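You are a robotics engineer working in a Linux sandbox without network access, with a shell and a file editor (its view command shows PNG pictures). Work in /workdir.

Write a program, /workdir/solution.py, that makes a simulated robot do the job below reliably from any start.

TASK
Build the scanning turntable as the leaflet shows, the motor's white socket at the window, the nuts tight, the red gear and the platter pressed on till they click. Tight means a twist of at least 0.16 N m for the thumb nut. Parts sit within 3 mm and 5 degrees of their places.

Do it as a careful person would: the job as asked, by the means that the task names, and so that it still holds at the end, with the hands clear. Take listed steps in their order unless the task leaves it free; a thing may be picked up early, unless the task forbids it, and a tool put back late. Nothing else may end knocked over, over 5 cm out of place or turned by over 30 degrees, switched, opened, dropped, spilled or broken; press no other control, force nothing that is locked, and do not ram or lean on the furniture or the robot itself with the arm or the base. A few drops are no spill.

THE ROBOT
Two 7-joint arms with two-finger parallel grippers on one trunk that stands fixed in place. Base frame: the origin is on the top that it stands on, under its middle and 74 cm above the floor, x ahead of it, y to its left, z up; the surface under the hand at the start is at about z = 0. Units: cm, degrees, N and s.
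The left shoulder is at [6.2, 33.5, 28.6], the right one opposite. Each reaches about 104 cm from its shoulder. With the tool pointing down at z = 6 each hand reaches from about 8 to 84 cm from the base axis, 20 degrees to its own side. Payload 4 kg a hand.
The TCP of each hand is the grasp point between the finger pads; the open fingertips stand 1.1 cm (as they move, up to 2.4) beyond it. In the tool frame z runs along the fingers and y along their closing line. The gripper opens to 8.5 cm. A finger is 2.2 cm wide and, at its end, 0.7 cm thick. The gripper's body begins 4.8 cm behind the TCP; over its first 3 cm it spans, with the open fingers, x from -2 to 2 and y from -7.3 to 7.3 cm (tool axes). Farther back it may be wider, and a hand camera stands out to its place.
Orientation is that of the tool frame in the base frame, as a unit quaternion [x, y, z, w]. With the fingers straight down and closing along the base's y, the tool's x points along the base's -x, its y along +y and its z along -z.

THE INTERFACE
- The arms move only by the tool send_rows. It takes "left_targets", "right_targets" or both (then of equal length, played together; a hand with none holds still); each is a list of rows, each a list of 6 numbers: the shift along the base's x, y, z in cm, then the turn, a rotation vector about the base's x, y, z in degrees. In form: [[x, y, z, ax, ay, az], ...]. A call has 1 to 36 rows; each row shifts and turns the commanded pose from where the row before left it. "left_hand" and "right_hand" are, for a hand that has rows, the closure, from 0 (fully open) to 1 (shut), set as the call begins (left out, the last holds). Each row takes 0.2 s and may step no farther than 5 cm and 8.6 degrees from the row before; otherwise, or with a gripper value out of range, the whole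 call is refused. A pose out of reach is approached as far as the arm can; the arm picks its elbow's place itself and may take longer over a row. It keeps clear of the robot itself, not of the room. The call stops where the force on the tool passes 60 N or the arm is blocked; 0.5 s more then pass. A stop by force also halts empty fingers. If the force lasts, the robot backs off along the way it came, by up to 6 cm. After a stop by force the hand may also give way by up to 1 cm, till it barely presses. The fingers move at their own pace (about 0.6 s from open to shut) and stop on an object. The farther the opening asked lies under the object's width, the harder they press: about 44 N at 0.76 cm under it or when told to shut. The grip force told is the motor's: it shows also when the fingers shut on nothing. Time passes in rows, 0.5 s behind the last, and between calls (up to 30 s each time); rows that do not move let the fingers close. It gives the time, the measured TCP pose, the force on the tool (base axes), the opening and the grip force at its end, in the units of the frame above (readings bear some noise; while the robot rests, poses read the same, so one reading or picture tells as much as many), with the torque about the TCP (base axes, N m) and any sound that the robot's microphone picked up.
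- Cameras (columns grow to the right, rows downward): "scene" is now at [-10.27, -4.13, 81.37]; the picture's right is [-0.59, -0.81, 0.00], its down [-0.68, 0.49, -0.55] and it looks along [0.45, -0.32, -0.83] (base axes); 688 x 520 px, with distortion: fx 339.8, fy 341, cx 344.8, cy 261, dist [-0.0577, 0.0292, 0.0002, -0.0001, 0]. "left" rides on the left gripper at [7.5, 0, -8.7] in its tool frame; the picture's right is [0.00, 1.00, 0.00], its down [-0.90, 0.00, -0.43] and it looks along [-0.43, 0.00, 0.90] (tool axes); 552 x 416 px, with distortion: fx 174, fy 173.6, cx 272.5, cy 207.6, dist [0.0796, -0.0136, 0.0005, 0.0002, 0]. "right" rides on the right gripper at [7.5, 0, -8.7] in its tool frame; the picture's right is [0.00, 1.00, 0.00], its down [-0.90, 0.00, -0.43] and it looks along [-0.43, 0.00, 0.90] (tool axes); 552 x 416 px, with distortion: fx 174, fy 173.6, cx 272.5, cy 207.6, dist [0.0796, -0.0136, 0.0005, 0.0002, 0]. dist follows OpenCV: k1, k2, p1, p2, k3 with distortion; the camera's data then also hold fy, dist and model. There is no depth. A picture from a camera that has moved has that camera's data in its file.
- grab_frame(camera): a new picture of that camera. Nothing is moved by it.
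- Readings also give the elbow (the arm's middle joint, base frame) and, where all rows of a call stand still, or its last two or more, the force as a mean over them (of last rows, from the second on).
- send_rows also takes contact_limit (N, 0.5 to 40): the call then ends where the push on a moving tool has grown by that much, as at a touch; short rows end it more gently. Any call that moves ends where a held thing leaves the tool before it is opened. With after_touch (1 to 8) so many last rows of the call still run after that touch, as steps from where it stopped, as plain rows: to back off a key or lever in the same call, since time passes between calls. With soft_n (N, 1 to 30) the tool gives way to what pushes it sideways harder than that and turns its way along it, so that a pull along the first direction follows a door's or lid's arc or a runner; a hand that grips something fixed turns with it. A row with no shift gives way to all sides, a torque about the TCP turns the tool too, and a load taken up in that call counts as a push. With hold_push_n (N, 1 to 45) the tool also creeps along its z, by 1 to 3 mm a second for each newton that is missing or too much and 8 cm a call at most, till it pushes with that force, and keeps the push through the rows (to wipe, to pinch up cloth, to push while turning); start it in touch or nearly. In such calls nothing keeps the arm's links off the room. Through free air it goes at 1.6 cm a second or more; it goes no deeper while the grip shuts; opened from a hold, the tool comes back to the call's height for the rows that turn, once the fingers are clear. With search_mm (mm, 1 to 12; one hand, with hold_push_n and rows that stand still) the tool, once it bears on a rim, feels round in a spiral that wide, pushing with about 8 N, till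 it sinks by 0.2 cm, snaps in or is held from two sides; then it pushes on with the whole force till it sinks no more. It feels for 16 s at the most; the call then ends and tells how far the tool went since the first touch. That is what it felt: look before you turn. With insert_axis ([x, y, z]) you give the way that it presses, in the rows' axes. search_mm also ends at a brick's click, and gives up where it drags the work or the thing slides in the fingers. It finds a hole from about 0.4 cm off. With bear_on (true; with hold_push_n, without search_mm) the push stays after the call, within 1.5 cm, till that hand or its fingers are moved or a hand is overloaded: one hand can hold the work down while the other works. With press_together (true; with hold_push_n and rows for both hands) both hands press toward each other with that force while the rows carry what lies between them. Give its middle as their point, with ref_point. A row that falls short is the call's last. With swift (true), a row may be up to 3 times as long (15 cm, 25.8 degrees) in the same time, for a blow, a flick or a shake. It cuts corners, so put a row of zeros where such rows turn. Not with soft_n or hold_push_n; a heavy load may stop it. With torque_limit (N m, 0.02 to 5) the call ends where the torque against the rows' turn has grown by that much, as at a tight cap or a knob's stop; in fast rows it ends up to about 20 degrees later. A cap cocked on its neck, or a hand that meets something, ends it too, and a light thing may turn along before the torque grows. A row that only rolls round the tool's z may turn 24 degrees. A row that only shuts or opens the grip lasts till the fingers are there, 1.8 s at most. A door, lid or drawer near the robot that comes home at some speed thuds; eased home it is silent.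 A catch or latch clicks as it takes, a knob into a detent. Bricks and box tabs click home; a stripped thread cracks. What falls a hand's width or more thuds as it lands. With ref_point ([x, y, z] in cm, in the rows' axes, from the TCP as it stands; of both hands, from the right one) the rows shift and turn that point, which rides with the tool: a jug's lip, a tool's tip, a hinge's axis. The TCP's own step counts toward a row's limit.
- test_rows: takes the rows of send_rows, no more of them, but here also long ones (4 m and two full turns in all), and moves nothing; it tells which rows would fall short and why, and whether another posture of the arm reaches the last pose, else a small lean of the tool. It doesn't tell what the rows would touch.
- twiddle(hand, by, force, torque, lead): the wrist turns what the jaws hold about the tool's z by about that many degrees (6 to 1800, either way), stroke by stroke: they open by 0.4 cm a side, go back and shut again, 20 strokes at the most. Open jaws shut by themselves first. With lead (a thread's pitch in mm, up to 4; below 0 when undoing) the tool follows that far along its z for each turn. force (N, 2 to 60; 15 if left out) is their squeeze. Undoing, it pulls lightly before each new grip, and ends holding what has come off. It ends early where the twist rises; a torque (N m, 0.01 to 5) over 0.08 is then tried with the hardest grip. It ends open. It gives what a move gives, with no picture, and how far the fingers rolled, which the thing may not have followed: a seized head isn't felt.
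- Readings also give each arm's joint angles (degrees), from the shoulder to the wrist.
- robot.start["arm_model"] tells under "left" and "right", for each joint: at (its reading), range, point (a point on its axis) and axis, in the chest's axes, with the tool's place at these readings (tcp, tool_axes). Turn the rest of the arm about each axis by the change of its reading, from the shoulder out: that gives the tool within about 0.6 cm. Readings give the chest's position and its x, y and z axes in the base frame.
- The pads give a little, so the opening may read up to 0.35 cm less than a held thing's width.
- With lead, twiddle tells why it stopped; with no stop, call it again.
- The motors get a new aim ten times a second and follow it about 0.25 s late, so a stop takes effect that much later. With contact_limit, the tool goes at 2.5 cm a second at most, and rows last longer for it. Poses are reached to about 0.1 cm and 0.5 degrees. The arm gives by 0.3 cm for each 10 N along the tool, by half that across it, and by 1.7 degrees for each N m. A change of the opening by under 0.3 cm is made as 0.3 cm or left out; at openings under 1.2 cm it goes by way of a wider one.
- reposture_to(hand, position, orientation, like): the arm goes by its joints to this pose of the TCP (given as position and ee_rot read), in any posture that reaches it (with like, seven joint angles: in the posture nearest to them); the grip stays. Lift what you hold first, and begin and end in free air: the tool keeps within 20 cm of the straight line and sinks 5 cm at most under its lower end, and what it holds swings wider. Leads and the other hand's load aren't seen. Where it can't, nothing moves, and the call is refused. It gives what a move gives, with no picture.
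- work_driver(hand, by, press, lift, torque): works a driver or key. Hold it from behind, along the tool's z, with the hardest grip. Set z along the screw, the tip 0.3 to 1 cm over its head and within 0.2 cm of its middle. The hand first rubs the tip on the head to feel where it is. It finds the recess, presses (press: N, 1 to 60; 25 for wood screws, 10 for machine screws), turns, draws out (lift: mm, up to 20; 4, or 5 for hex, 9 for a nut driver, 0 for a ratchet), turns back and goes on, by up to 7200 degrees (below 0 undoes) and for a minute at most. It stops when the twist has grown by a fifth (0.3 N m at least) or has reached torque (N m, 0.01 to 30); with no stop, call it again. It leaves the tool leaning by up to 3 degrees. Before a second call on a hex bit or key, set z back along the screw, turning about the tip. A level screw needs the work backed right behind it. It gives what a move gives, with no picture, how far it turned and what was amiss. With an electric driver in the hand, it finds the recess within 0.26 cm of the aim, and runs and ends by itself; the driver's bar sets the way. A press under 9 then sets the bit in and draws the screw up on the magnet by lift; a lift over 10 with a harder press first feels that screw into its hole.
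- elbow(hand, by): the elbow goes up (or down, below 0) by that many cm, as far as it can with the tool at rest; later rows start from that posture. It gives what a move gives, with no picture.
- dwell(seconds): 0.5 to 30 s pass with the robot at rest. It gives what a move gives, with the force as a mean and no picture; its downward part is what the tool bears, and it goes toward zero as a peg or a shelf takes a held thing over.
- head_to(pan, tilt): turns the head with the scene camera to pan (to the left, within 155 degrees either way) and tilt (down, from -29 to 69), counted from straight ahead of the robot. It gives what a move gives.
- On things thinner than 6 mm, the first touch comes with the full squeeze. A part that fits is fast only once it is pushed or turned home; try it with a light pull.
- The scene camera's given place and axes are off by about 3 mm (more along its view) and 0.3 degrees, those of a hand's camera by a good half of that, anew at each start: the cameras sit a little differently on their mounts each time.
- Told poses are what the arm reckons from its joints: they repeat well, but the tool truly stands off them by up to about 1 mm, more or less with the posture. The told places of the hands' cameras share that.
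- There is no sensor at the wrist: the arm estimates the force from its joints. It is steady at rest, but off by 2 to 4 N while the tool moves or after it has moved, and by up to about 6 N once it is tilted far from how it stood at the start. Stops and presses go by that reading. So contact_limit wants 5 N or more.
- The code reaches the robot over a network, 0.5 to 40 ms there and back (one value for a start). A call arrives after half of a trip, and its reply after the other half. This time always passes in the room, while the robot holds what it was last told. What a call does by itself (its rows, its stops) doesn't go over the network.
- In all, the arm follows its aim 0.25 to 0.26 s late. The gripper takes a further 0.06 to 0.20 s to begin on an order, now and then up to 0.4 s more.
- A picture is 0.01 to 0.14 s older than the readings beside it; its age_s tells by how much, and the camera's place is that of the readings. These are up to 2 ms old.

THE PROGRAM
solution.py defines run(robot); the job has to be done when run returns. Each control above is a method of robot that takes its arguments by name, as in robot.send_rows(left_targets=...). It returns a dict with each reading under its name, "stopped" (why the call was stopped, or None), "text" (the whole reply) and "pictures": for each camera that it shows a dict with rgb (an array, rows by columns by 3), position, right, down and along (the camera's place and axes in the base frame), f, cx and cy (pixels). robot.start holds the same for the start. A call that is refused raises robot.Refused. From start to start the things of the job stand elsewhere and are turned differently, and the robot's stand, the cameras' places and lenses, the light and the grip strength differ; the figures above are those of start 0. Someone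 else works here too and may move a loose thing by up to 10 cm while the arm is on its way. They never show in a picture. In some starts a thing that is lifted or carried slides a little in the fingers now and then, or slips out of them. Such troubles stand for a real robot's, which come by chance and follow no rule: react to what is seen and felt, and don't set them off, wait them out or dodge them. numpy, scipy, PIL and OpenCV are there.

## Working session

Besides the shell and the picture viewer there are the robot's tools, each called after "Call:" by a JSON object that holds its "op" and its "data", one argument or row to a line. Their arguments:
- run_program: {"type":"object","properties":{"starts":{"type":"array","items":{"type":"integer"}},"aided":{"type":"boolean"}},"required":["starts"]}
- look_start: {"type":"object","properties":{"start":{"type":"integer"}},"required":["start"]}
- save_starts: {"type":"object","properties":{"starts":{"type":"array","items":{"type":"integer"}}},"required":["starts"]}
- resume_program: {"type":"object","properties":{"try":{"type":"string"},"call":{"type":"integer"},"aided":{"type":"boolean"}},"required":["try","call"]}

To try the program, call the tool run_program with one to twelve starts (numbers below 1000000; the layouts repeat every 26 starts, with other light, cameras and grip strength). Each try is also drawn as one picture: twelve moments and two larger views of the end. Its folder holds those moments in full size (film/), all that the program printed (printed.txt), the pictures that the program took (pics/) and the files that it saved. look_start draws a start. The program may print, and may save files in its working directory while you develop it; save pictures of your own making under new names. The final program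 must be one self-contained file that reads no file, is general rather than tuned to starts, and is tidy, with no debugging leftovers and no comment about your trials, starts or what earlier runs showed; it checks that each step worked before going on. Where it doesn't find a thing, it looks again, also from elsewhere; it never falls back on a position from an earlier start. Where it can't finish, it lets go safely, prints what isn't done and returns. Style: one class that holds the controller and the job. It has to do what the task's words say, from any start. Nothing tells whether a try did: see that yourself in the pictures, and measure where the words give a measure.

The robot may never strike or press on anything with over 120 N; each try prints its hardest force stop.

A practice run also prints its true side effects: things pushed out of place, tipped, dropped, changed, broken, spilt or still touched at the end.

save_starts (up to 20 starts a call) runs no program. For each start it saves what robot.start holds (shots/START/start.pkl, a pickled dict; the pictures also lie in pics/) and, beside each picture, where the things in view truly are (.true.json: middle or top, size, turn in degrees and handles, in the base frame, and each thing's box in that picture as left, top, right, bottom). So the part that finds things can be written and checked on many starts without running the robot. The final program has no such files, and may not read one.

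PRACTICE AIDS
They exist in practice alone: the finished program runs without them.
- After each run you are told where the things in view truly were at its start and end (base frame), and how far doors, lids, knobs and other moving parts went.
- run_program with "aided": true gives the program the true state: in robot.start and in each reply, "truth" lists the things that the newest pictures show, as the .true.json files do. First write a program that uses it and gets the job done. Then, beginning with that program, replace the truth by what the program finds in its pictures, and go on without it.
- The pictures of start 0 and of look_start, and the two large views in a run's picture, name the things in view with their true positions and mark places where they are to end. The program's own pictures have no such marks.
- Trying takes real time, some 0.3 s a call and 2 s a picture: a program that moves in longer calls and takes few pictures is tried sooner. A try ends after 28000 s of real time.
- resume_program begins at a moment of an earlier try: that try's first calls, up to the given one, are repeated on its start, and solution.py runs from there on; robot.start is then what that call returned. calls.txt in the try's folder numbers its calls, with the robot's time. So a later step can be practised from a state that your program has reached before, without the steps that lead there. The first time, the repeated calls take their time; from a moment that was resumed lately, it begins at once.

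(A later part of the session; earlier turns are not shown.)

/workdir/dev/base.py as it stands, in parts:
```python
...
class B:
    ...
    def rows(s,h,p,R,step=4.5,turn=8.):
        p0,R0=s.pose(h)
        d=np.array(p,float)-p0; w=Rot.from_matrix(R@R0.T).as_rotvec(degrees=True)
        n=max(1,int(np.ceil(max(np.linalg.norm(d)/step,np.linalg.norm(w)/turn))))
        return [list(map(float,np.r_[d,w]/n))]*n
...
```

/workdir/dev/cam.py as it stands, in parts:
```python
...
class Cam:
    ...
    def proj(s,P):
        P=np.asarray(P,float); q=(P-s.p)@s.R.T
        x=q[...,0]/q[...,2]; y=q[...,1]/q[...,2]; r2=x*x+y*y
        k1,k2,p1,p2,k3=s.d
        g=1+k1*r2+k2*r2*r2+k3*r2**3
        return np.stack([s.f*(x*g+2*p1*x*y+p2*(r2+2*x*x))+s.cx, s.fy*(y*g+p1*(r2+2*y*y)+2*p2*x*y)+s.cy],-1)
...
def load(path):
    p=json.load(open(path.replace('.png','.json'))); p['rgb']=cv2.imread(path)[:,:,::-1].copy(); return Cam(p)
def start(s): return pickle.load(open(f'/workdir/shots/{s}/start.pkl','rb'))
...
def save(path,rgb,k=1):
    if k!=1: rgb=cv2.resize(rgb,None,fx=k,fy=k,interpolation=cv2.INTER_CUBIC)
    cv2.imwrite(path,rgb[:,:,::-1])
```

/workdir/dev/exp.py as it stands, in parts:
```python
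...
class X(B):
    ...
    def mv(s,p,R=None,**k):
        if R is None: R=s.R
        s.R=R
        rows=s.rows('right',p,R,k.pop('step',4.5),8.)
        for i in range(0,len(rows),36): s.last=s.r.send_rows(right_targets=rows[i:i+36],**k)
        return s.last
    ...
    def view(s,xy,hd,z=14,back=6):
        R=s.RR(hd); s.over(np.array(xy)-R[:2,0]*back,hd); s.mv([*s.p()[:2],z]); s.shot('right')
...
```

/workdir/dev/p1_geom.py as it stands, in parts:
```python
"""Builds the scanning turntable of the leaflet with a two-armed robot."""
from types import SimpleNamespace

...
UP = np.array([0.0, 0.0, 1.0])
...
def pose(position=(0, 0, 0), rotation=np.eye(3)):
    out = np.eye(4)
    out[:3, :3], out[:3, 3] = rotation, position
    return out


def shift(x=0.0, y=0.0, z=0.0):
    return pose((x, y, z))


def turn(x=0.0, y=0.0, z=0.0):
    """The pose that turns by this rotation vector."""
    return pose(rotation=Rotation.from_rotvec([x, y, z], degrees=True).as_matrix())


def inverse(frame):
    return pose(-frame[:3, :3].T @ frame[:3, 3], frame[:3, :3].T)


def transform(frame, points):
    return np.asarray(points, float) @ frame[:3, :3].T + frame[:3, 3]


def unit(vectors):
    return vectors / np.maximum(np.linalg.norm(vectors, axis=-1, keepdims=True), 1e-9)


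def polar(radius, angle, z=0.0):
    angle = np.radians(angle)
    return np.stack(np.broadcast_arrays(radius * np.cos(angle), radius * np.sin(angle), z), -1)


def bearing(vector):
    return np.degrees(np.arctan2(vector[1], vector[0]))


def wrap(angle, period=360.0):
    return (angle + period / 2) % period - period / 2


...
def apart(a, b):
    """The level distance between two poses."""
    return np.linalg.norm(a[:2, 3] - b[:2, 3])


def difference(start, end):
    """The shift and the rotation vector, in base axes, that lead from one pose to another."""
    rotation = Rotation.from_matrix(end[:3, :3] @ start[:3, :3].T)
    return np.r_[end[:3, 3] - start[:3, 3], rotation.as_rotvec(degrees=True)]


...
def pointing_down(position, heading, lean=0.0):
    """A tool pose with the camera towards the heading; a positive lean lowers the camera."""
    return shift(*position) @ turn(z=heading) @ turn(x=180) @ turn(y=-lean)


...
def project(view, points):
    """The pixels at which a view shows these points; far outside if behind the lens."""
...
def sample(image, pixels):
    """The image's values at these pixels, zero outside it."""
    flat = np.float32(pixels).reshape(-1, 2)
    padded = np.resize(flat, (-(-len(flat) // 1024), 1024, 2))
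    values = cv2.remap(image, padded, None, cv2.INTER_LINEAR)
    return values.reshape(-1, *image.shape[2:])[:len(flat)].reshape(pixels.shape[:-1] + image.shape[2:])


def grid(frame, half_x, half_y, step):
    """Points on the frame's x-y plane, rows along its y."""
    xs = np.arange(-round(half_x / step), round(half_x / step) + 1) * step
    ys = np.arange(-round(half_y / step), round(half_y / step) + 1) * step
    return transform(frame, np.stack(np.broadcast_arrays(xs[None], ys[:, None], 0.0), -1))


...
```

View /workdir/v/a.png

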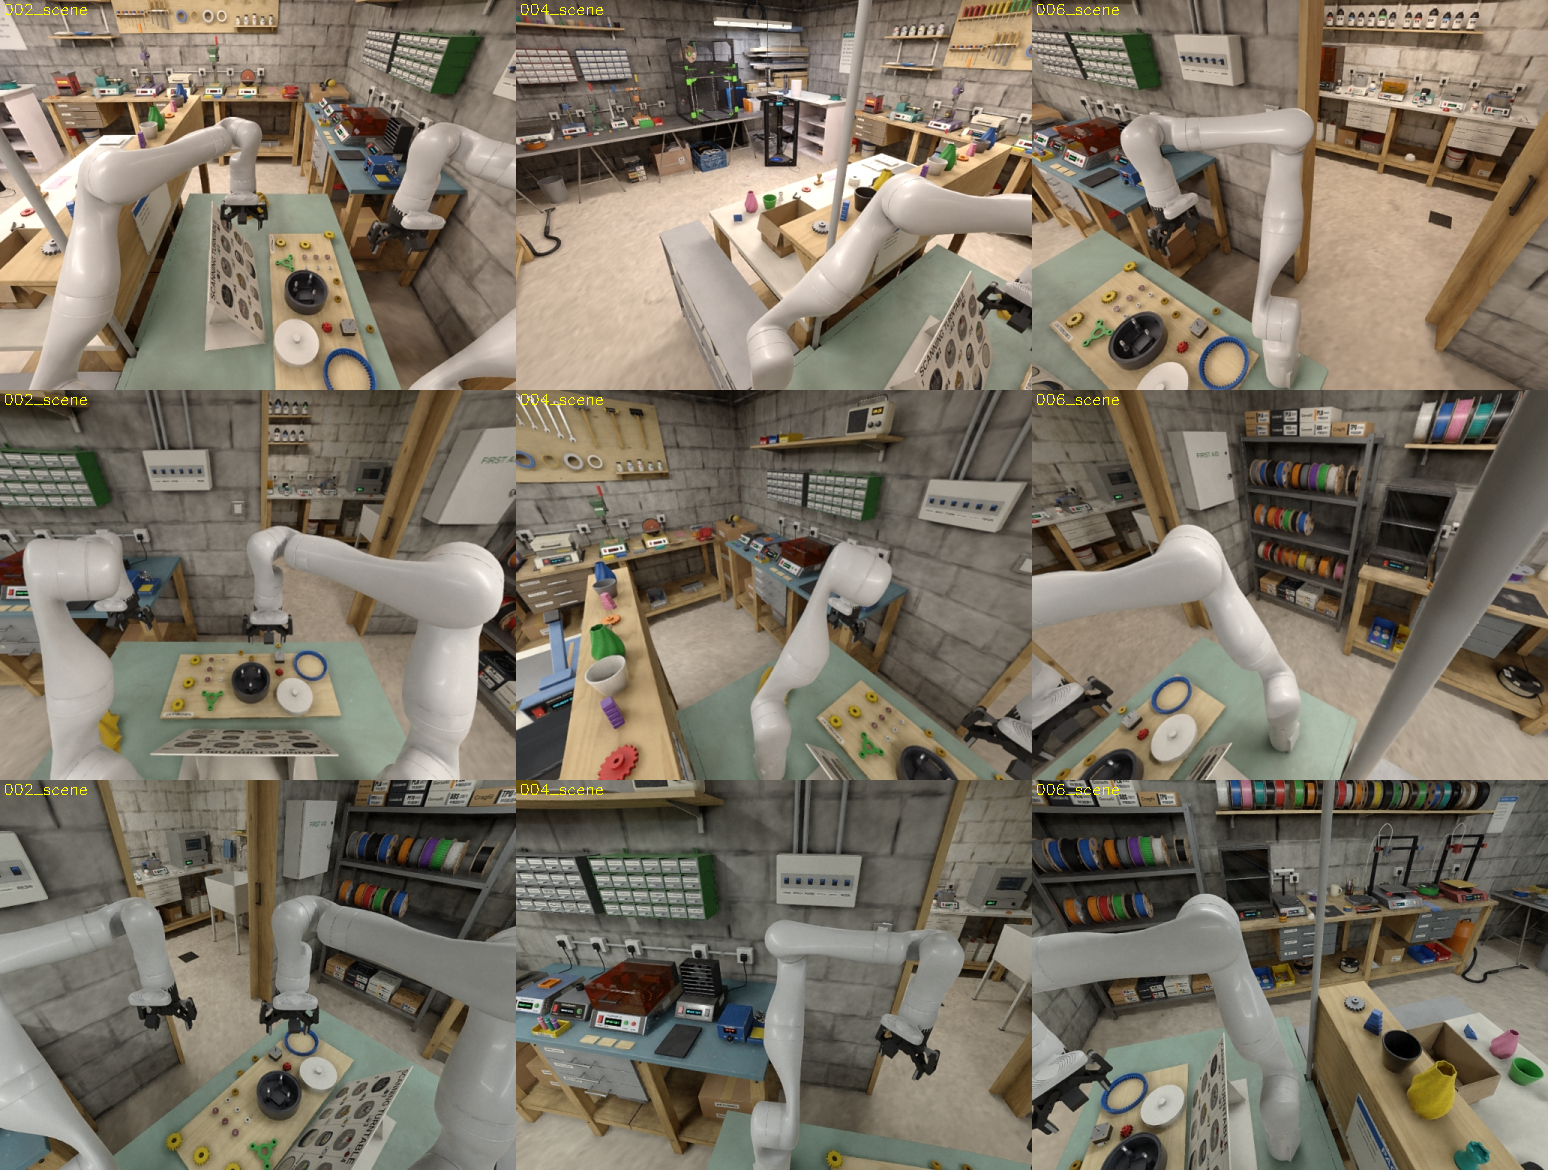

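```bash
cd /workdir
cat > /tmp/t.py <<'E'
import sys; sys.path.insert(0,'/workdir/dev')
from cam import *
s=start(0)
for h in ('left','right'):
    m=s['arm_model'][h]; P=np.array(m['point'])+s['chest position']; print(h,np.round(P,1).tolist(),m['range'],m['tcp'])
    print(np.linalg.norm(P[3]-P[1]),np.linalg.norm(P[5]-P[3]),np.linalg.norm(np.array(m['tcp'])+s['chest position']-P[5]))
print({k:(v if k!='rgb' else v.shape) for k,v in s['pictures']['right'].items()})
print([k for k in s])
for i in range(26):
    s=start(i); print(i,s['left_position'],s['right_position'],np.round(s['left_joint angles']).astype(int).tolist(),np.round(s['right_joint angles']).astype(int).tolist())
E
python3 /tmp/t.py; grep -h -o '"name": "[a-z ]*"' shots/*/pics/*.true.json | sort | uniq -c | sort -rn | head -30
```

```text
left [[6.0, 33.0, 15.7], [6.2, 33.5, 28.6], [18.4, 29.5, 45.3], [30.0, 24.5, 62.1], [45.9, 11.1, 60.6], [54.2, 4.5, 59.8], [54.2, 4.5, 43.0]] [[-175.0, 175.0], [-126.0, 126.0], [-175.0, 175.0], [2.0, 145.0], [-175.0, 175.0], [-117.0, 117.0], [-175.0, 175.0]] [54.16, 4.51, 0.26]
42.07856699080899 31.4346130881231 30.950012924068382
right [[6.0, -33.0, 15.7], [6.5, -32.8, 28.6], [12.0, -44.5, 45.2], [16.5, -56.1, 62.2], [32.5, -42.7, 63.3], [40.7, -36.1, 63.7], [40.8, -36.0, 46.9]] [[-175.0, 175.0], [-126.0, 126.0], [-175.0, 175.0], [2.0, 145.0], [-175.0, 175.0], [-117.0, 117.0], [-175.0, 175.0]] [40.78, -36.03, 4.14]
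42.087681095541484 31.44392628155714 30.950116316421173
{'position': array([ 33.2 , -35.99,  41.46]), 'right': array([0.0022, 1.    , 0.0021]), 'down': array([ 0.9019, -0.0029,  0.432 ]), 'along': array([ 4.320e-01,  9.000e-04, -9.019e-01]), 'f': 174.0, 'cx': 272.5, 'cy': 207.6, 'fy': 173.6, 'dist': array([ 0.0796, -0.0136,  0.0005,  0.0002,  0.    ]), 'model': 'radial', 'age_s': 0.043, 'rgb': (416, 552, 3)}
['stopped', 'text', 'time', 'left_position', 'left_ee_rot', 'left_contact_force', 'left_moment', 'left_finger_gap', 'left_finger_force', 'left_joint angles', 'left_elbow', 'right_position', 'right_ee_rot', 'right_contact_force', 'right_moment', 'right_finger_gap', 'right_finger_force', 'right_joint angles', 'right_elbow', 'chest position', 'chest axes', 'head pan, tilt', 'pictures', 'arm_model']
0 [54.14, 4.51, 28.82] [40.78, -36.03, 32.72] [21, 38, -20, 59, 12, 86, 142] [112, -38, 76, 98, 37, 92, 141]
1 [45.9, -1.23, 36.16] [49.06, -46.6, 35.79] [42, 30, 4, 56, -2, 94, 141] [20, 26, 62, 75, -23, 92, -141]
2 [47.31, 43.55, 28.44] [37.55, -2.52, 33.22] [21, 22, 51, 91, -18, 76, -148] [41, 18, -4, 80, 1, 82, 135]
3 [54.23, 3.46, 31.2] [39.23, -37.58, 31.66] [24, 38, -18, 53, 11, 90, 142] [109, -41, 72, 102, 38, 93, 140]
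4 [45.84, 2.84, 38.05] [43.75, -48.2, 32.51] [35, 27, -4, 58, 2, 95, 142] [15, 17, 50, 89, -13, 80, -144]
5 [45.45, 29.96, 36.35] [37.46, -3.27, 27.9] [-44, 27, -77, 82, 26, 91, 149] [38, 19, -7, 89, 2, 72, 135]
6 [45.92, -1.93, 38.05] [39.3, -37.49, 30.49] [42, 31, 2, 50, -1, 98, 140] [109, -40, 74, 104, 38, 90, 140]
7 [45.63, 6.01, 37.99] [39.88, -36.93, 29.77] [24, 24, -18, 64, 7, 93, 140] [110, -40, 76, 104, 38, 88, 140]
8 [54.34, 0.2, 30.74] [52.79, -42.85, 30.38] [27, 41, -18, 48, 12, 92, 140] [22, 30, 57, 78, -25, 84, -146]
9 [45.96, -0.86, 37.7] [48.85, -52.23, 28.68] [42, 30, 3, 53, -2, 97, 141] [3, 26, 43, 82, -18, 78, -140]
10 [54.28, 2.66, 31.63] [53.02, -43.72, 27.67] [24, 39, -18, 51, 11, 92, 142] [20, 32, 56, 81, -26, 80, -144]
11 [40.37, 21.95, 30.94] [45.16, -8.49, 28.9] [-35, 20, -70, 96, 19, 78, 142] [14, 24, -27, 82, 11, 77, 138]
12 [39.18, 24.06, 34.95] [36.93, -7.26, 35.97] [132, -37, 73, 96, 36, 96, 122] [28, 13, -15, 82, 3, 85, 137]
13 [46.0, 0.87, 37.99] [42.44, -33.99, 28.48] [33, 29, -11, 55, 6, 96, 138] [120, -43, 79, 102, 42, 89, 134]
14 [54.23, 3.36, 29.29] [42.44, -33.99, 32.43] [22, 39, -22, 56, 14, 87, 140] [119, -39, 78, 96, 38, 92, 138]
15 [45.68, 4.99, 37.69] [44.97, -42.69, 31.33] [33, 24, -4, 63, 2, 93, 144] [31, 19, 62, 92, -17, 80, -147]
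16 [45.99, 0.52, 36.72] [40.48, -44.54, 33.51] [32, 29, -13, 57, 6, 94, 137] [45, 22, 88, 95, -22, 85, -134]
17 [57.54, 5.56, 27.34] [40.59, -36.2, 32.12] [18, 42, -23, 54, 15, 86, 143] [112, -39, 75, 100, 38, 92, 140]
18 [39.2, 24.09, 34.02] [37.46, -2.98, 33.36] [130, -34, 77, 97, 33, 91, 125] [41, 17, -3, 81, 1, 82, 136]
19 [45.91, 1.21, 38.13] [47.8, -52.71, 32.75] [36, 28, -5, 56, 3, 96, 140] [3, 24, 45, 78, -17, 85, -139]
20 [46.68, 27.77, 35.68] [37.25, -5.16, 32.17] [-30, 21, -55, 81, 17, 87, 156] [35, 16, -9, 86, 2, 79, 136]
21 [54.17, 3.99, 29.28] [41.31, -47.16, 38.04] [23, 38, -17, 57, 10, 86, 142] [27, 13, 64, 84, -12, 90, -144]
22 [45.26, 30.21, 35.49] [37.22, -5.45, 30.71] [-45, 28, -79, 84, 28, 91, 147] [33, 16, -11, 88, 3, 76, 136]
23 [45.8, 3.79, 38.05] [26.59, -74.72, 29.56] [31, 26, -9, 60, 4, 95, 141] [-76, 24, -19, 80, 8, 78, -123]
24 [54.27, 3.19, 31.96] [43.01, -40.2, 29.15] [24, 38, -18, 51, 11, 92, 142] [30, 13, 51, 99, -11, 73, -156]
25 [45.81, 4.11, 38.04] [48.48, -39.72, 32.58] [31, 26, -9, 60, 4, 94, 141] [37, 28, 73, 85, -26, 87, -144]
    234 "name": "planet gear"
    234 "name": "planet bearing"
    234 "name": "nylon spacer"
    156 "name": "thumb nut"
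     78 "name": "turntable motor"
     78 "name": "turntable base"
     78 "name": "sun gear"
     78 "name": "ring gear"
     78 "name": "gear bridge"
```

```bash
cd /workdir; cat > /tmp/t.py <<'E'
import sys; sys.path.insert(0,'/workdir/dev')
from cam import *
from p1_geom import *
def fingertip(gap): return np.sqrt(5.7**2-((gap-1.27)/2)**2)-3.2
def boxes(gap):
    tip=fingertip(gap); y=gap/2
    f=[(1.1,y,y+.8,tip-2,tip),(1.15,y,y+1.3,tip-3,tip-2),(1.4,y,y+2.1,tip-3.8,tip-3),(1.4,y,y+2.8,tip-4.4,tip-3.8),(2,y,y+3.1,-4.8,tip-4.4)]
    out=[(-w,w,*sorted((s*a,s*b)),z0,z1) for w,a,b,z0,z1 in f for s in(-1,1)]
    return out+[(-2,2,-7.3,7.3,-9,-4.8),(-4,4,-4.3,4.3,-15,-6.3),(4,9.5,-5,5,-13,-7.8),(-5,5,-5,5,-36,-15)]
def corners(b): return np.array([(x,y,z) for x in b[:2] for y in b[2:4] for z in b[4:]])
def draw(c,T,gap,k):
    im=cv2.resize(c.rgb,None,fx=k,fy=k,interpolation=cv2.INTER_CUBIC)
    for b in boxes(gap)[:(14 if c.f>300 else 10)]:
        uv=(c.proj(transform(T,corners(b)))+.5)*k
        cv2.polylines(im,[cv2.convexHull(uv.astype('i4'))],True,(255,0,0),1)
    return im
ims=[]
for s,h,p in ((2,'right','002'),(12,'left','002'),(0,'right','002'),(12,'right','002')):
    st=start(s); c=load(f'runs/014_start{s}/pics/{p}_scene.png'); T=pose(st[h+'_position'],Rotation.from_quat(st[h+'_ee_rot']).as_matrix())
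    im=draw(c,T,8.52,3); u,v=(c.proj(transform(T,[0,0,-12]))*3).astype(int); im=np.pad(im,((300,300),(300,300),(0,0))); ims.append(im[v+50:v+550,u+100:u+500])
top=np.hstack(ims); ims=[]
for p,g in (('292',6.47),('287',3.0)):
    c=load(f'runs/009_start0/pics/{p}_right.png'); C=pose(c.p,c.R.T); M=pose([7.5,0,-8.7],np.array([[0,1,0],[-.9019,0,-.432],[-.432,0,.9019]]).T)
    im=draw(c,C@inverse(M),g,1.5); ims.append(im[200:,14:814])
save('v/a.png',np.vstack([top,np.hstack(ims)]))
E
python3 /tmp/t.py
```

```text
(no output)
```

View /workdir/v/a.png

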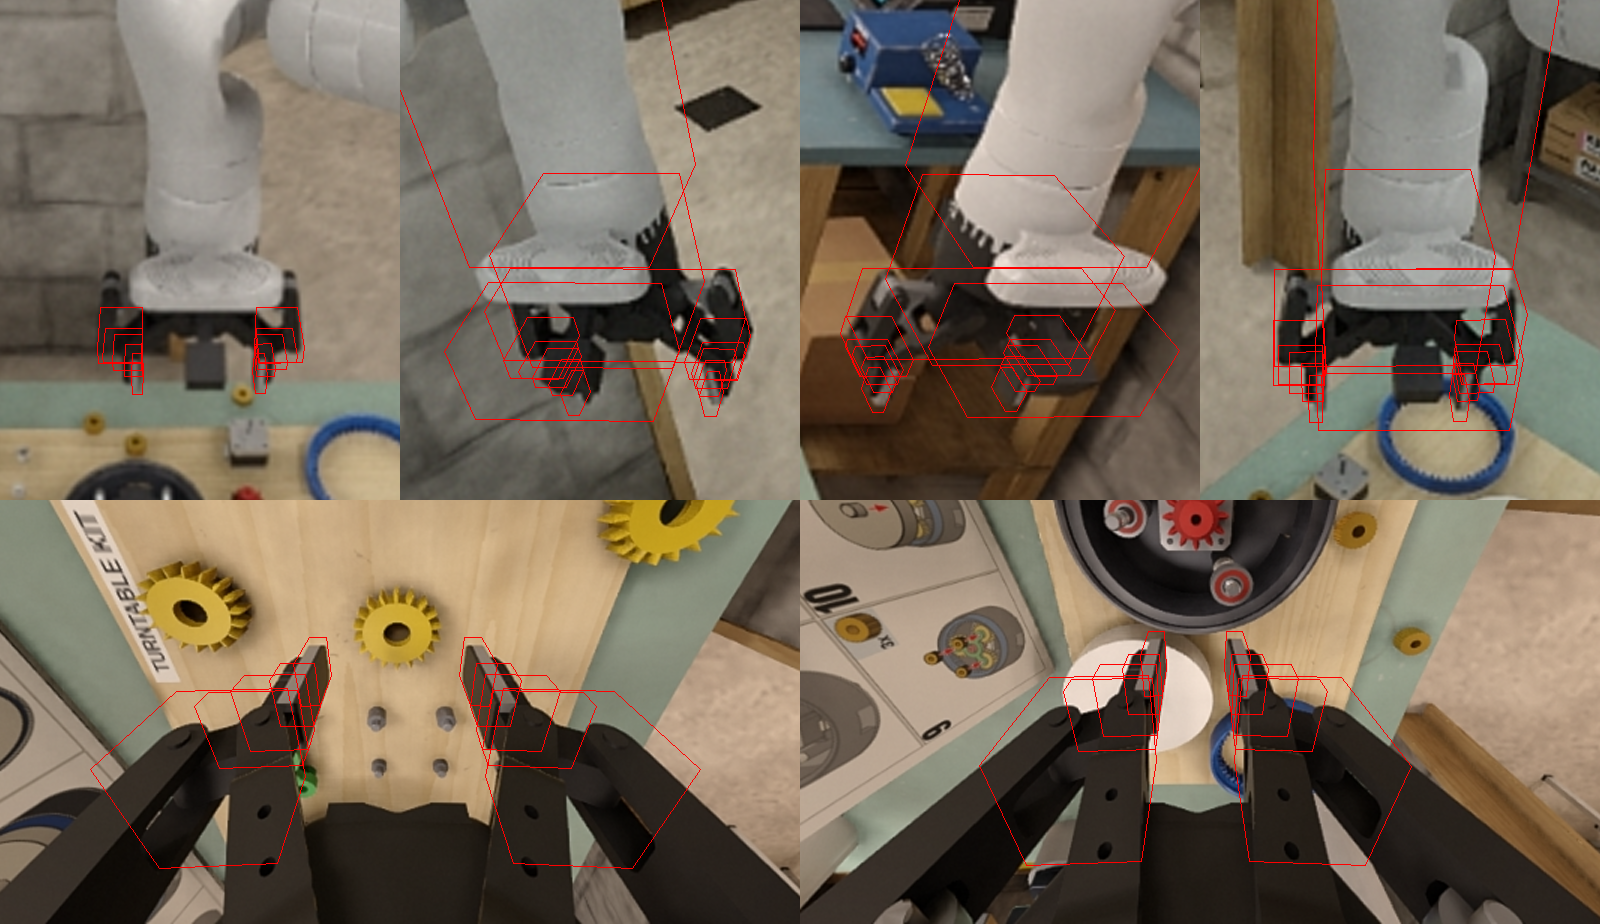

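```bash
cd /workdir; cat > dev/p2_robot.py <<'E'


# ---------------------------------------------------------------- the robot's shape

FULL_GAP = 8.52
UPPER_ARM, FOREARM, HAND_LENGTH = 42.1, 31.4, 30.95


def fingertip(gap):
    """How far the fingertips stand beyond the TCP at this opening."""
    return np.sqrt(5.75 ** 2 - ((gap - 1.14) / 2) ** 2) - 3.25


def finger_boxes(gap):
    """Boxes (x0, x1, y0, y1, z0, z1) in the tool frame that enclose the fingers and the palm."""
    tip, pad = fingertip(gap), gap / 2
    steps = [(1.1, 0.8, 2.0, 0.0), (1.15, 1.15, 3.0, 2.0), (1.4, 1.7, 3.8, 3.0),
             (1.4, 2.5, 4.4, 3.8), (2.0, 3.1, tip + 4.8, 4.4)]
    fingers = [(-half, half, *sorted((side * pad, side * (pad + thick))), tip - back, tip - front)
               for half, thick, back, front in steps for side in (-1, 1)]
    return fingers + [(-2.0, 2.0, -7.3, 7.3, -9.0, -4.8)]


def box_points(box, spacing):
    """Points on the faces of a box."""
    axes = [np.linspace(a, b, int(np.ceil((b - a) / spacing)) + 1) for a, b in np.reshape(box, (3, 2))]
    points = np.stack(np.meshgrid(*axes), -1).reshape(-1, 3)
    return points[(np.isclose(points, box[::2]) | np.isclose(points, box[1::2])).any(1)]


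@lru_cache
def hand_points(gap):
    """Points all over the hand, with its camera and the wrist, in the tool frame."""
    *fingers, palm = finger_boxes(gap)
    body = [box_points(box, 2.0) for box in (palm, (5.5, 9.7, -1.8, 1.8, -12.5, -7.6))]
    rings = [polar(radius, np.arange(0, 360, 30), z)
             for radius, z in ((4.2, -7), (4.2, -11), (7.5, -16), (5.5, -22), (6.5, -28), (6.5, -35))]
    return np.vstack([box_points(box, 0.8) for box in fingers] + body + rings)


def heading_of(tool):
    return bearing(tool[:3, 1]) + 90


def arm_reaches(shoulder, tools):
    """Whether an arm with its elbow up takes these tool poses well inside its joints' ranges."""
    x, y, z, tcp = np.moveaxis(tools[..., :3, :], -1, 0)
    span = tcp - HAND_LENGTH * z - shoulder
    length = np.linalg.norm(span, axis=-1, keepdims=True)
    along = span / length
    foot = (UPPER_ARM ** 2 - FOREARM ** 2 + length ** 2) / (2 * length)
    rise = unit(UP - along * along[..., 2:]) * np.sqrt(np.maximum(UPPER_ARM ** 2 - foot ** 2, 0))
    forearm = unit(span - along * foot - rise)
    hinge = np.cross(z, forearm)
    bend = np.degrees(np.arccos(np.clip((z * forearm).sum(-1), -1, 1)))
    roll = np.degrees(np.arctan2((hinge * x).sum(-1), (hinge * y).sum(-1)))
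    return (length[..., 0] > 25.3) & (length[..., 0] < 72.3) & (bend > 18) & (bend < 110) & (abs(roll) < 145)


def sweep(shoulder, start, end):
    """Tool poses, a row apart, that lead round the shoulder from one pose to another."""
    def split(tool):
        offset, heading = tool[:3, 3] - shoulder, heading_of(tool)
        tilt = Rotation.from_matrix((inverse(pointing_down((0, 0, 0), heading)) @ tool)[:3, :3])
        return np.r_[np.hypot(*offset[:2]), bearing(offset), offset[2],
                     wrap(heading - bearing(offset)), tilt.as_rotvec(degrees=True)]

    first, last = split(start), split(end)
    change = last - first
    length = np.linalg.norm([change[0], np.radians(change[1]) * max(first[0], last[0]), change[2]])
    rotation = np.hypot(change[1] + change[3], np.linalg.norm(change[4:]))
    count = max(1, int(np.ceil(max(length / 4.5, rotation / 8.0))))
    return [pointing_down(shoulder + polar(radius, around, height), around + roll) @ turn(*tilt)
            for radius, around, height, roll, *tilt in np.linspace(first, last, count + 1)[1:]]


def at_height(frame, height):
    return shift(z=height - frame[2, 3]) @ frame


# ---------------------------------------------------------------- the board

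BOARD_HALF, BOARD_TOP = np.array([33.0, 14.2]), 1.2


def chroma(rgb):
    """Red over green, green over blue, and brightness, all as logarithms."""
    logs = np.log(rgb + 8)
    return np.stack([logs[..., 0] - logs[..., 1], logs[..., 1] - logs[..., 2], logs.mean(-1)], -1)


def find_board(view):
    """The board's pose in a view from the head, or None. Its -x end is the one with the blue ring."""
    step, area = 0.5, shift(42, 0, BOARD_TOP)
    points = grid(area, 62, 70, step)
    rgb = sample(view.rgb, project(view, points))
    colour = chroma(rgb)
    warm = np.float32(np.where(rgb.any(-1), np.clip(colour[..., 0], -0.12, 0.18), 0.03))
    patch = grid(np.eye(4), 40, 40, step)
    best = (0, None)
    for yaw in range(0, 180, 2):
        local = transform(turn(z=-yaw), patch)[..., :2]
        beyond = abs(local) - BOARD_HALF
        sides = []
        for axis, sign in ((0, -1), (0, 1), (1, -1), (1, 1)):
            band = (abs(beyond[..., axis]) < 3) & (beyond[..., 1 - axis] < 0) & (sign * local[..., axis] > 0)
            kernel = np.float32(-np.sign(beyond[..., axis]) * band / band.sum() * 2)
            sides.append(cv2.filter2D(warm, -1, kernel - band * np.float32(kernel.sum() / band.sum())))
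        score = np.mean(sides, 0) + np.sort(sides, 0)[:2].mean(0)
        if score.max() > best[0]:
            best = (score.max(), shift(*points.reshape(-1, 3)[score.argmax()][:2]) @ turn(z=yaw))
    score, board = best
    if score < 0.12:
        return None
    local = transform(inverse(board), points)
    blue = (colour[..., 1] < -0.3) & (abs(local[..., :2]) < BOARD_HALF + 3).all(-1)
    if blue.sum() < 20:
        return None
    return board @ turn(z=180 * (local[blue, 0].mean() > 0))
E
sed -i 's/^from types import SimpleNamespace/from functools import lru_cache\nfrom types import SimpleNamespace/' dev/p1_geom.py
cat > dev/lib.py <<'E'
# loads the program's parts into one namespace
import glob,json,pickle
def source(): return ''.join(open(f).read() for f in sorted(glob.glob('/workdir/dev/p[0-9]_*.py')))
for _f in sorted(glob.glob('/workdir/dev/p[0-9]_*.py')): exec(compile(open(_f).read(),_f,'exec'))
def mkview(p):
    u,_,vt=np.linalg.svd(np.array([p['right'],p['down'],p['along']],float).T)
    return SimpleNamespace(pose=pose(p['position'],u@vt),focus=np.array([p['f'],p['fy']]),centre=np.array([p['cx'],p['cy']]),dist=np.array(p['dist']),rgb=np.float32(p['rgb']))
def loadview(path):
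    p=json.load(open(path[:-4]+'.json')); p['rgb']=cv2.imread(path)[:,:,::-1]; return mkview(p)
def start(s): return pickle.load(open(f'/workdir/shots/{s}/start.pkl','rb'))
def save(path,rgb,k=1):
    rgb=np.clip(rgb,0,255).astype('u1')
    if k!=1: rgb=cv2.resize(rgb,None,fx=k,fy=k,interpolation=cv2.INTER_CUBIC)
    cv2.imwrite(path,rgb[:,:,::-1])
E
cat > /tmp/t.py <<'E'
import sys,time; sys.path.insert(0,'/workdir/dev')
import lib; from lib import *
src=open('/workdir/dev/p2_robot.py').read().replace("    score, board = best\n","    score, board = best; print(round(score,3),end=' ')\n"); exec(src,lib.__dict__)
for s in range(26):
    t=time.time(); v=mkview(start(s)['pictures']['scene']); b=lib.find_board(v)
    T=json.load(open(f'shots/{s}/pics/000_scene.true.json'))['things']; sp=np.array([x['centre'] for x in T if 'spacer' in x['name']]); be=np.array([x['centre'] for x in T if 'bearing' in x['name']])
    print(s, None if b is None else (b[:2,3].round(1),round(bearing(b[:3,0])),transform(inverse(b),sp.mean(0)).round(1),round(wrap(bearing(b[:3,0])-bearing(be.mean(0)-sp.mean(0))),1)),round(time.time()-t,1))
E
python3 /tmp/t.py
```

```text
0.243 0 (array([ 47.5, -19. ]), 0, array([11.7, -4.9,  2.1]), np.float64(0.0)) 1.9
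0.272 1 (array([ 45.5, -18. ]), 0, array([12.2, -5.6,  2.1]), np.float64(-1.1)) 1.7
0.295 2 (array([43.,  3.]), 90, array([12.5, -5.2,  2.1]), np.float64(-1.1)) 1.7
0.284 3 (array([ 45.5, -20. ]), -2, array([12.3, -4.8,  2.1]), np.float64(-0.9)) 1.7
0.242 4 (array([ 45., -19.]), 0, array([12.5, -5.3,  2.1]), np.float64(0.0)) 1.7
0.29 5 (array([43.,  0.]), 90, array([13. , -5.3,  2.1]), np.float64(-1.1)) 1.7
0.264 6 (array([ 45., -19.]), 0, array([12.5, -5.3,  2.1]), np.float64(0.0)) 1.7
0.286 7 (array([ 44.5, -18.5]), -2, array([13.1, -4.9,  2.1]), np.float64(-0.9)) 1.7
0.255 8 (array([ 44.5, -19. ]), 0, array([13. , -5.3,  2.1]), np.float64(0.0)) 1.7
0.256 9 (array([ 45.5, -19. ]), 0, array([12. , -5.3,  2.1]), np.float64(0.0)) 1.7
0.245 10 (array([ 44.5, -19.5]), 0, array([13. , -4.8,  2.1]), np.float64(0.0)) 1.7
0.318 11 (array([45. , -2.5]), 90, array([13.1, -5. ,  2.1]), np.float64(0.0)) 1.7
0.222 12 (array([39., -5.]), 136, array([13.1, -4.5,  2.1]), np.float64(0.2)) 1.7
0.296 13 (array([ 44.5, -19. ]), 0, array([13. , -5.3,  2.1]), np.float64(0.0)) 1.7
0.226 14 (array([ 45., -19.]), 0, array([12.5, -5.3,  2.1]), np.float64(0.0)) 1.7
0.293 15 (array([ 45.5, -20. ]), -2, array([12.4, -4.9,  2.1]), np.float64(-0.9)) 1.7
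0.28 16 (array([ 46., -19.]), 0, array([11.6, -5.1,  2.1]), np.float64(0.0)) 1.7
0.263 17 (array([ 45. , -18.5]), 0, array([12.5, -5.8,  2.1]), np.float64(0.0)) 1.7
0.288 18 (array([44.5, -0.5]), 90, array([13. , -4.8,  2.1]), np.float64(0.0)) 1.7
0.224 19 (array([ 44.5, -18.5]), 0, array([13. , -5.8,  2.1]), np.float64(0.0)) 1.7
0.262 20 (array([37.5, -4.5]), 134, array([12.3, -5.7,  2.1]), np.float64(-0.7)) 1.7
0.308 21 (array([ 45. , -18.5]), 0, array([12.5, -5.8,  2.1]), np.float64(0.0)) 1.7
0.276 22 (array([43.5,  0. ]), 90, array([12.5, -5.8,  2.1]), np.float64(0.0)) 1.7
0.25 23 (array([ 45.5, -18.5]), 0, array([12. , -5.8,  2.1]), np.float64(0.0)) 1.8
0.278 24 (array([ 45., -19.]), -2, array([12.7, -4.9,  2.1]), np.float64(-2.0)) 1.7
0.287 25 (array([ 45., -19.]), 0, array([12.5, -5.3,  2.1]), np.float64(0.0)) 1.7
```

```bash
cd /workdir; cat > dev/gather.py <<'E'
import sys; sys.path.insert(0,'/workdir/dev')
from lib import *
STILL=[0.0]*6
class G:
    def __init__(s,robot):
        s.robot=robot; s.state=robot.start; s.hand='right'; s.log=[]
        s.sh={h:np.array([6,33*k,28.6]) for h,k in(('left',1),('right',-1))}
    def tool(s,h=None):
        h=h or s.hand; return pose(s.state[h+'_position'],Rotation.from_quat(s.state[h+'_ee_rot']).as_matrix())
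    def follow(s,poses,gap=None):
        poses=[s.tool()]+poses; rows=[difference(a,b).tolist() for a,b in zip(poses,poses[1:])]
        k={} if gap is None else {s.hand+'_hand':float(1-gap/FULL_GAP)}
        for i in range(0,len(rows),36): s.state=s.robot.send_rows(**{s.hand+'_targets':rows[i:i+36]},**k)
        e=difference(s.tool(),poses[-1])
        if abs(e).max()>.8 or s.state['stopped']: print('ERR',e.round(1),s.state['stopped'],s.state[s.hand+'_joint angles'],s.state['text'][-300:])
    def go(s,T,gap=None): s.follow(sweep(s.sh[s.hand],s.tool(),T),gap)
    def shot(s,tag,**k):
        r=s.robot.grab_frame(camera=s.hand); p=dict(r['pictures'][s.hand]); del p['rgb']
        s.log.append(dict(tag=tag,tool=s.tool(),gap=s.state[s.hand+'_finger_gap'],truth=r.get('truth'),joints=s.state[s.hand+'_joint angles'],time=s.state['time'],**k)); return r
    def spot(s,over,z,lean=-10):
        sh=s.sh[s.hand]; best=None; now=wrap(heading_of(s.tool())-bearing(s.tool()[:3,3]-sh))
        for psi in range(-120,121,15):
          for ln in (lean,lean-15):
            hd=bearing(over-sh[:2])+psi; T=pointing_down((0,0,0),hd,ln); p=over-transform(T,[7.5,0,-8.7])[:2]
            for d in (0,2,-2,4,-4,7,-7,10,-10):
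                U=shift(*(p+d*unit(p-sh[:2])),z)@T
                c=abs(d)+.03*abs(psi-now)+.01*abs(psi)+.2*abs(ln-lean)
                if (best is None or c<best[0]) and arm_reaches(sh,U):
                    q=transform(inverse(s.board)@U,hand_points(FULL_GAP))
                    if (q[:,1]-.55*q[:,2]).max()<13: best=(c,U)
        return best[1]
    def run(s):
        s.board=find_board(mkview(s.robot.start['pictures']['scene']))
        for h in HANDS:
            s.hand=h; s.follow([at_height(s.tool(),z) for z in np.linspace(s.tool()[2,3],41,5)[1:]])
        for h in HANDS:
            sh=s.sh[h]; opts=[(a,at_height(pointing_down(sh+polar(40,a),a),41)) for a in range(-35,36,10)]
            a,T=max([o for o in opts if transform(inverse(s.board),o[1][:3,3])[1]<36],key=lambda o:apart(o[1],s.board))
            if h=='right': a=bearing(s.board[:3,3]-sh)-20; T=at_height(pointing_down(sh+polar(38,a),a),38)
            s.state=s.robot.reposture_to(hand=h,position=T[:3,3].tolist(),orientation=Rotation.from_matrix(T[:3,:3]).as_quat().tolist(),like=[-a,15,0,80,0,85,0])
            print(h,a,s.state['time'],s.state[h+'_position'],s.state[h+'_joint angles'],s.state[h+'_elbow'],s.state['stopped'])
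        s.hand='right'; seen={}
        def note(r):
            for x in r.get('truth',[]): seen[(x['name'],tuple(np.round(x['centre'])))]=x
        for x in (-25,-12.5,0,12.5,25):
            s.go(s.spot(transform(s.board,[x,-5,0])[:2],19),0); note(s.shot('survey'))
        base=[x for x in seen.values() if x['name']=='turntable base'][0]; c=np.array(base['centre']); b=bearing(c-s.sh['right'])
        hs=sorted(wrap(base['yaw']+90+120*k-b) for k in range(3))
        for psi in hs: s.go(pointing_down([*c[:2],16],b+np.clip(psi,-135,135)),FULL_GAP); note(s.shot('base'))
        s.go(s.spot(c[:2],14,0),0); note(s.shot('basetop'))
        done=set(); parts=[]
        for x in seen.values():
            n=x['name']
            if not any(k in n for k in('gear','nut','motor','spacer','bearing','platter')) or (n in done and ('spacer' in n or 'bearing' in n)): continue
            if any(np.linalg.norm(np.subtract(x['centre'],y['centre']))<.5 for y in parts): continue
            done.add(n); parts.append(x)
        for x in sorted(parts,key=lambda x:transform(inverse(s.board),x['centre'])[0]):
            p=np.array(x['centre'][:2]); t=polar(4.5,bearing(p-s.sh['right'][:2])+90)[:2]
            for k in (-1,1): s.go(s.spot(p+k*t,14),0); s.shot('look',part=x)
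        pickle.dump(dict(log=s.log,board=s.board,things=list(seen.values())),open('log.pkl','wb'))
E
cat > solution.py <<'E'
import sys; sys.path.insert(0,'/workdir/dev')
from gather import G
def run(robot): G(robot).run()
E
```

```text
(no output)
```

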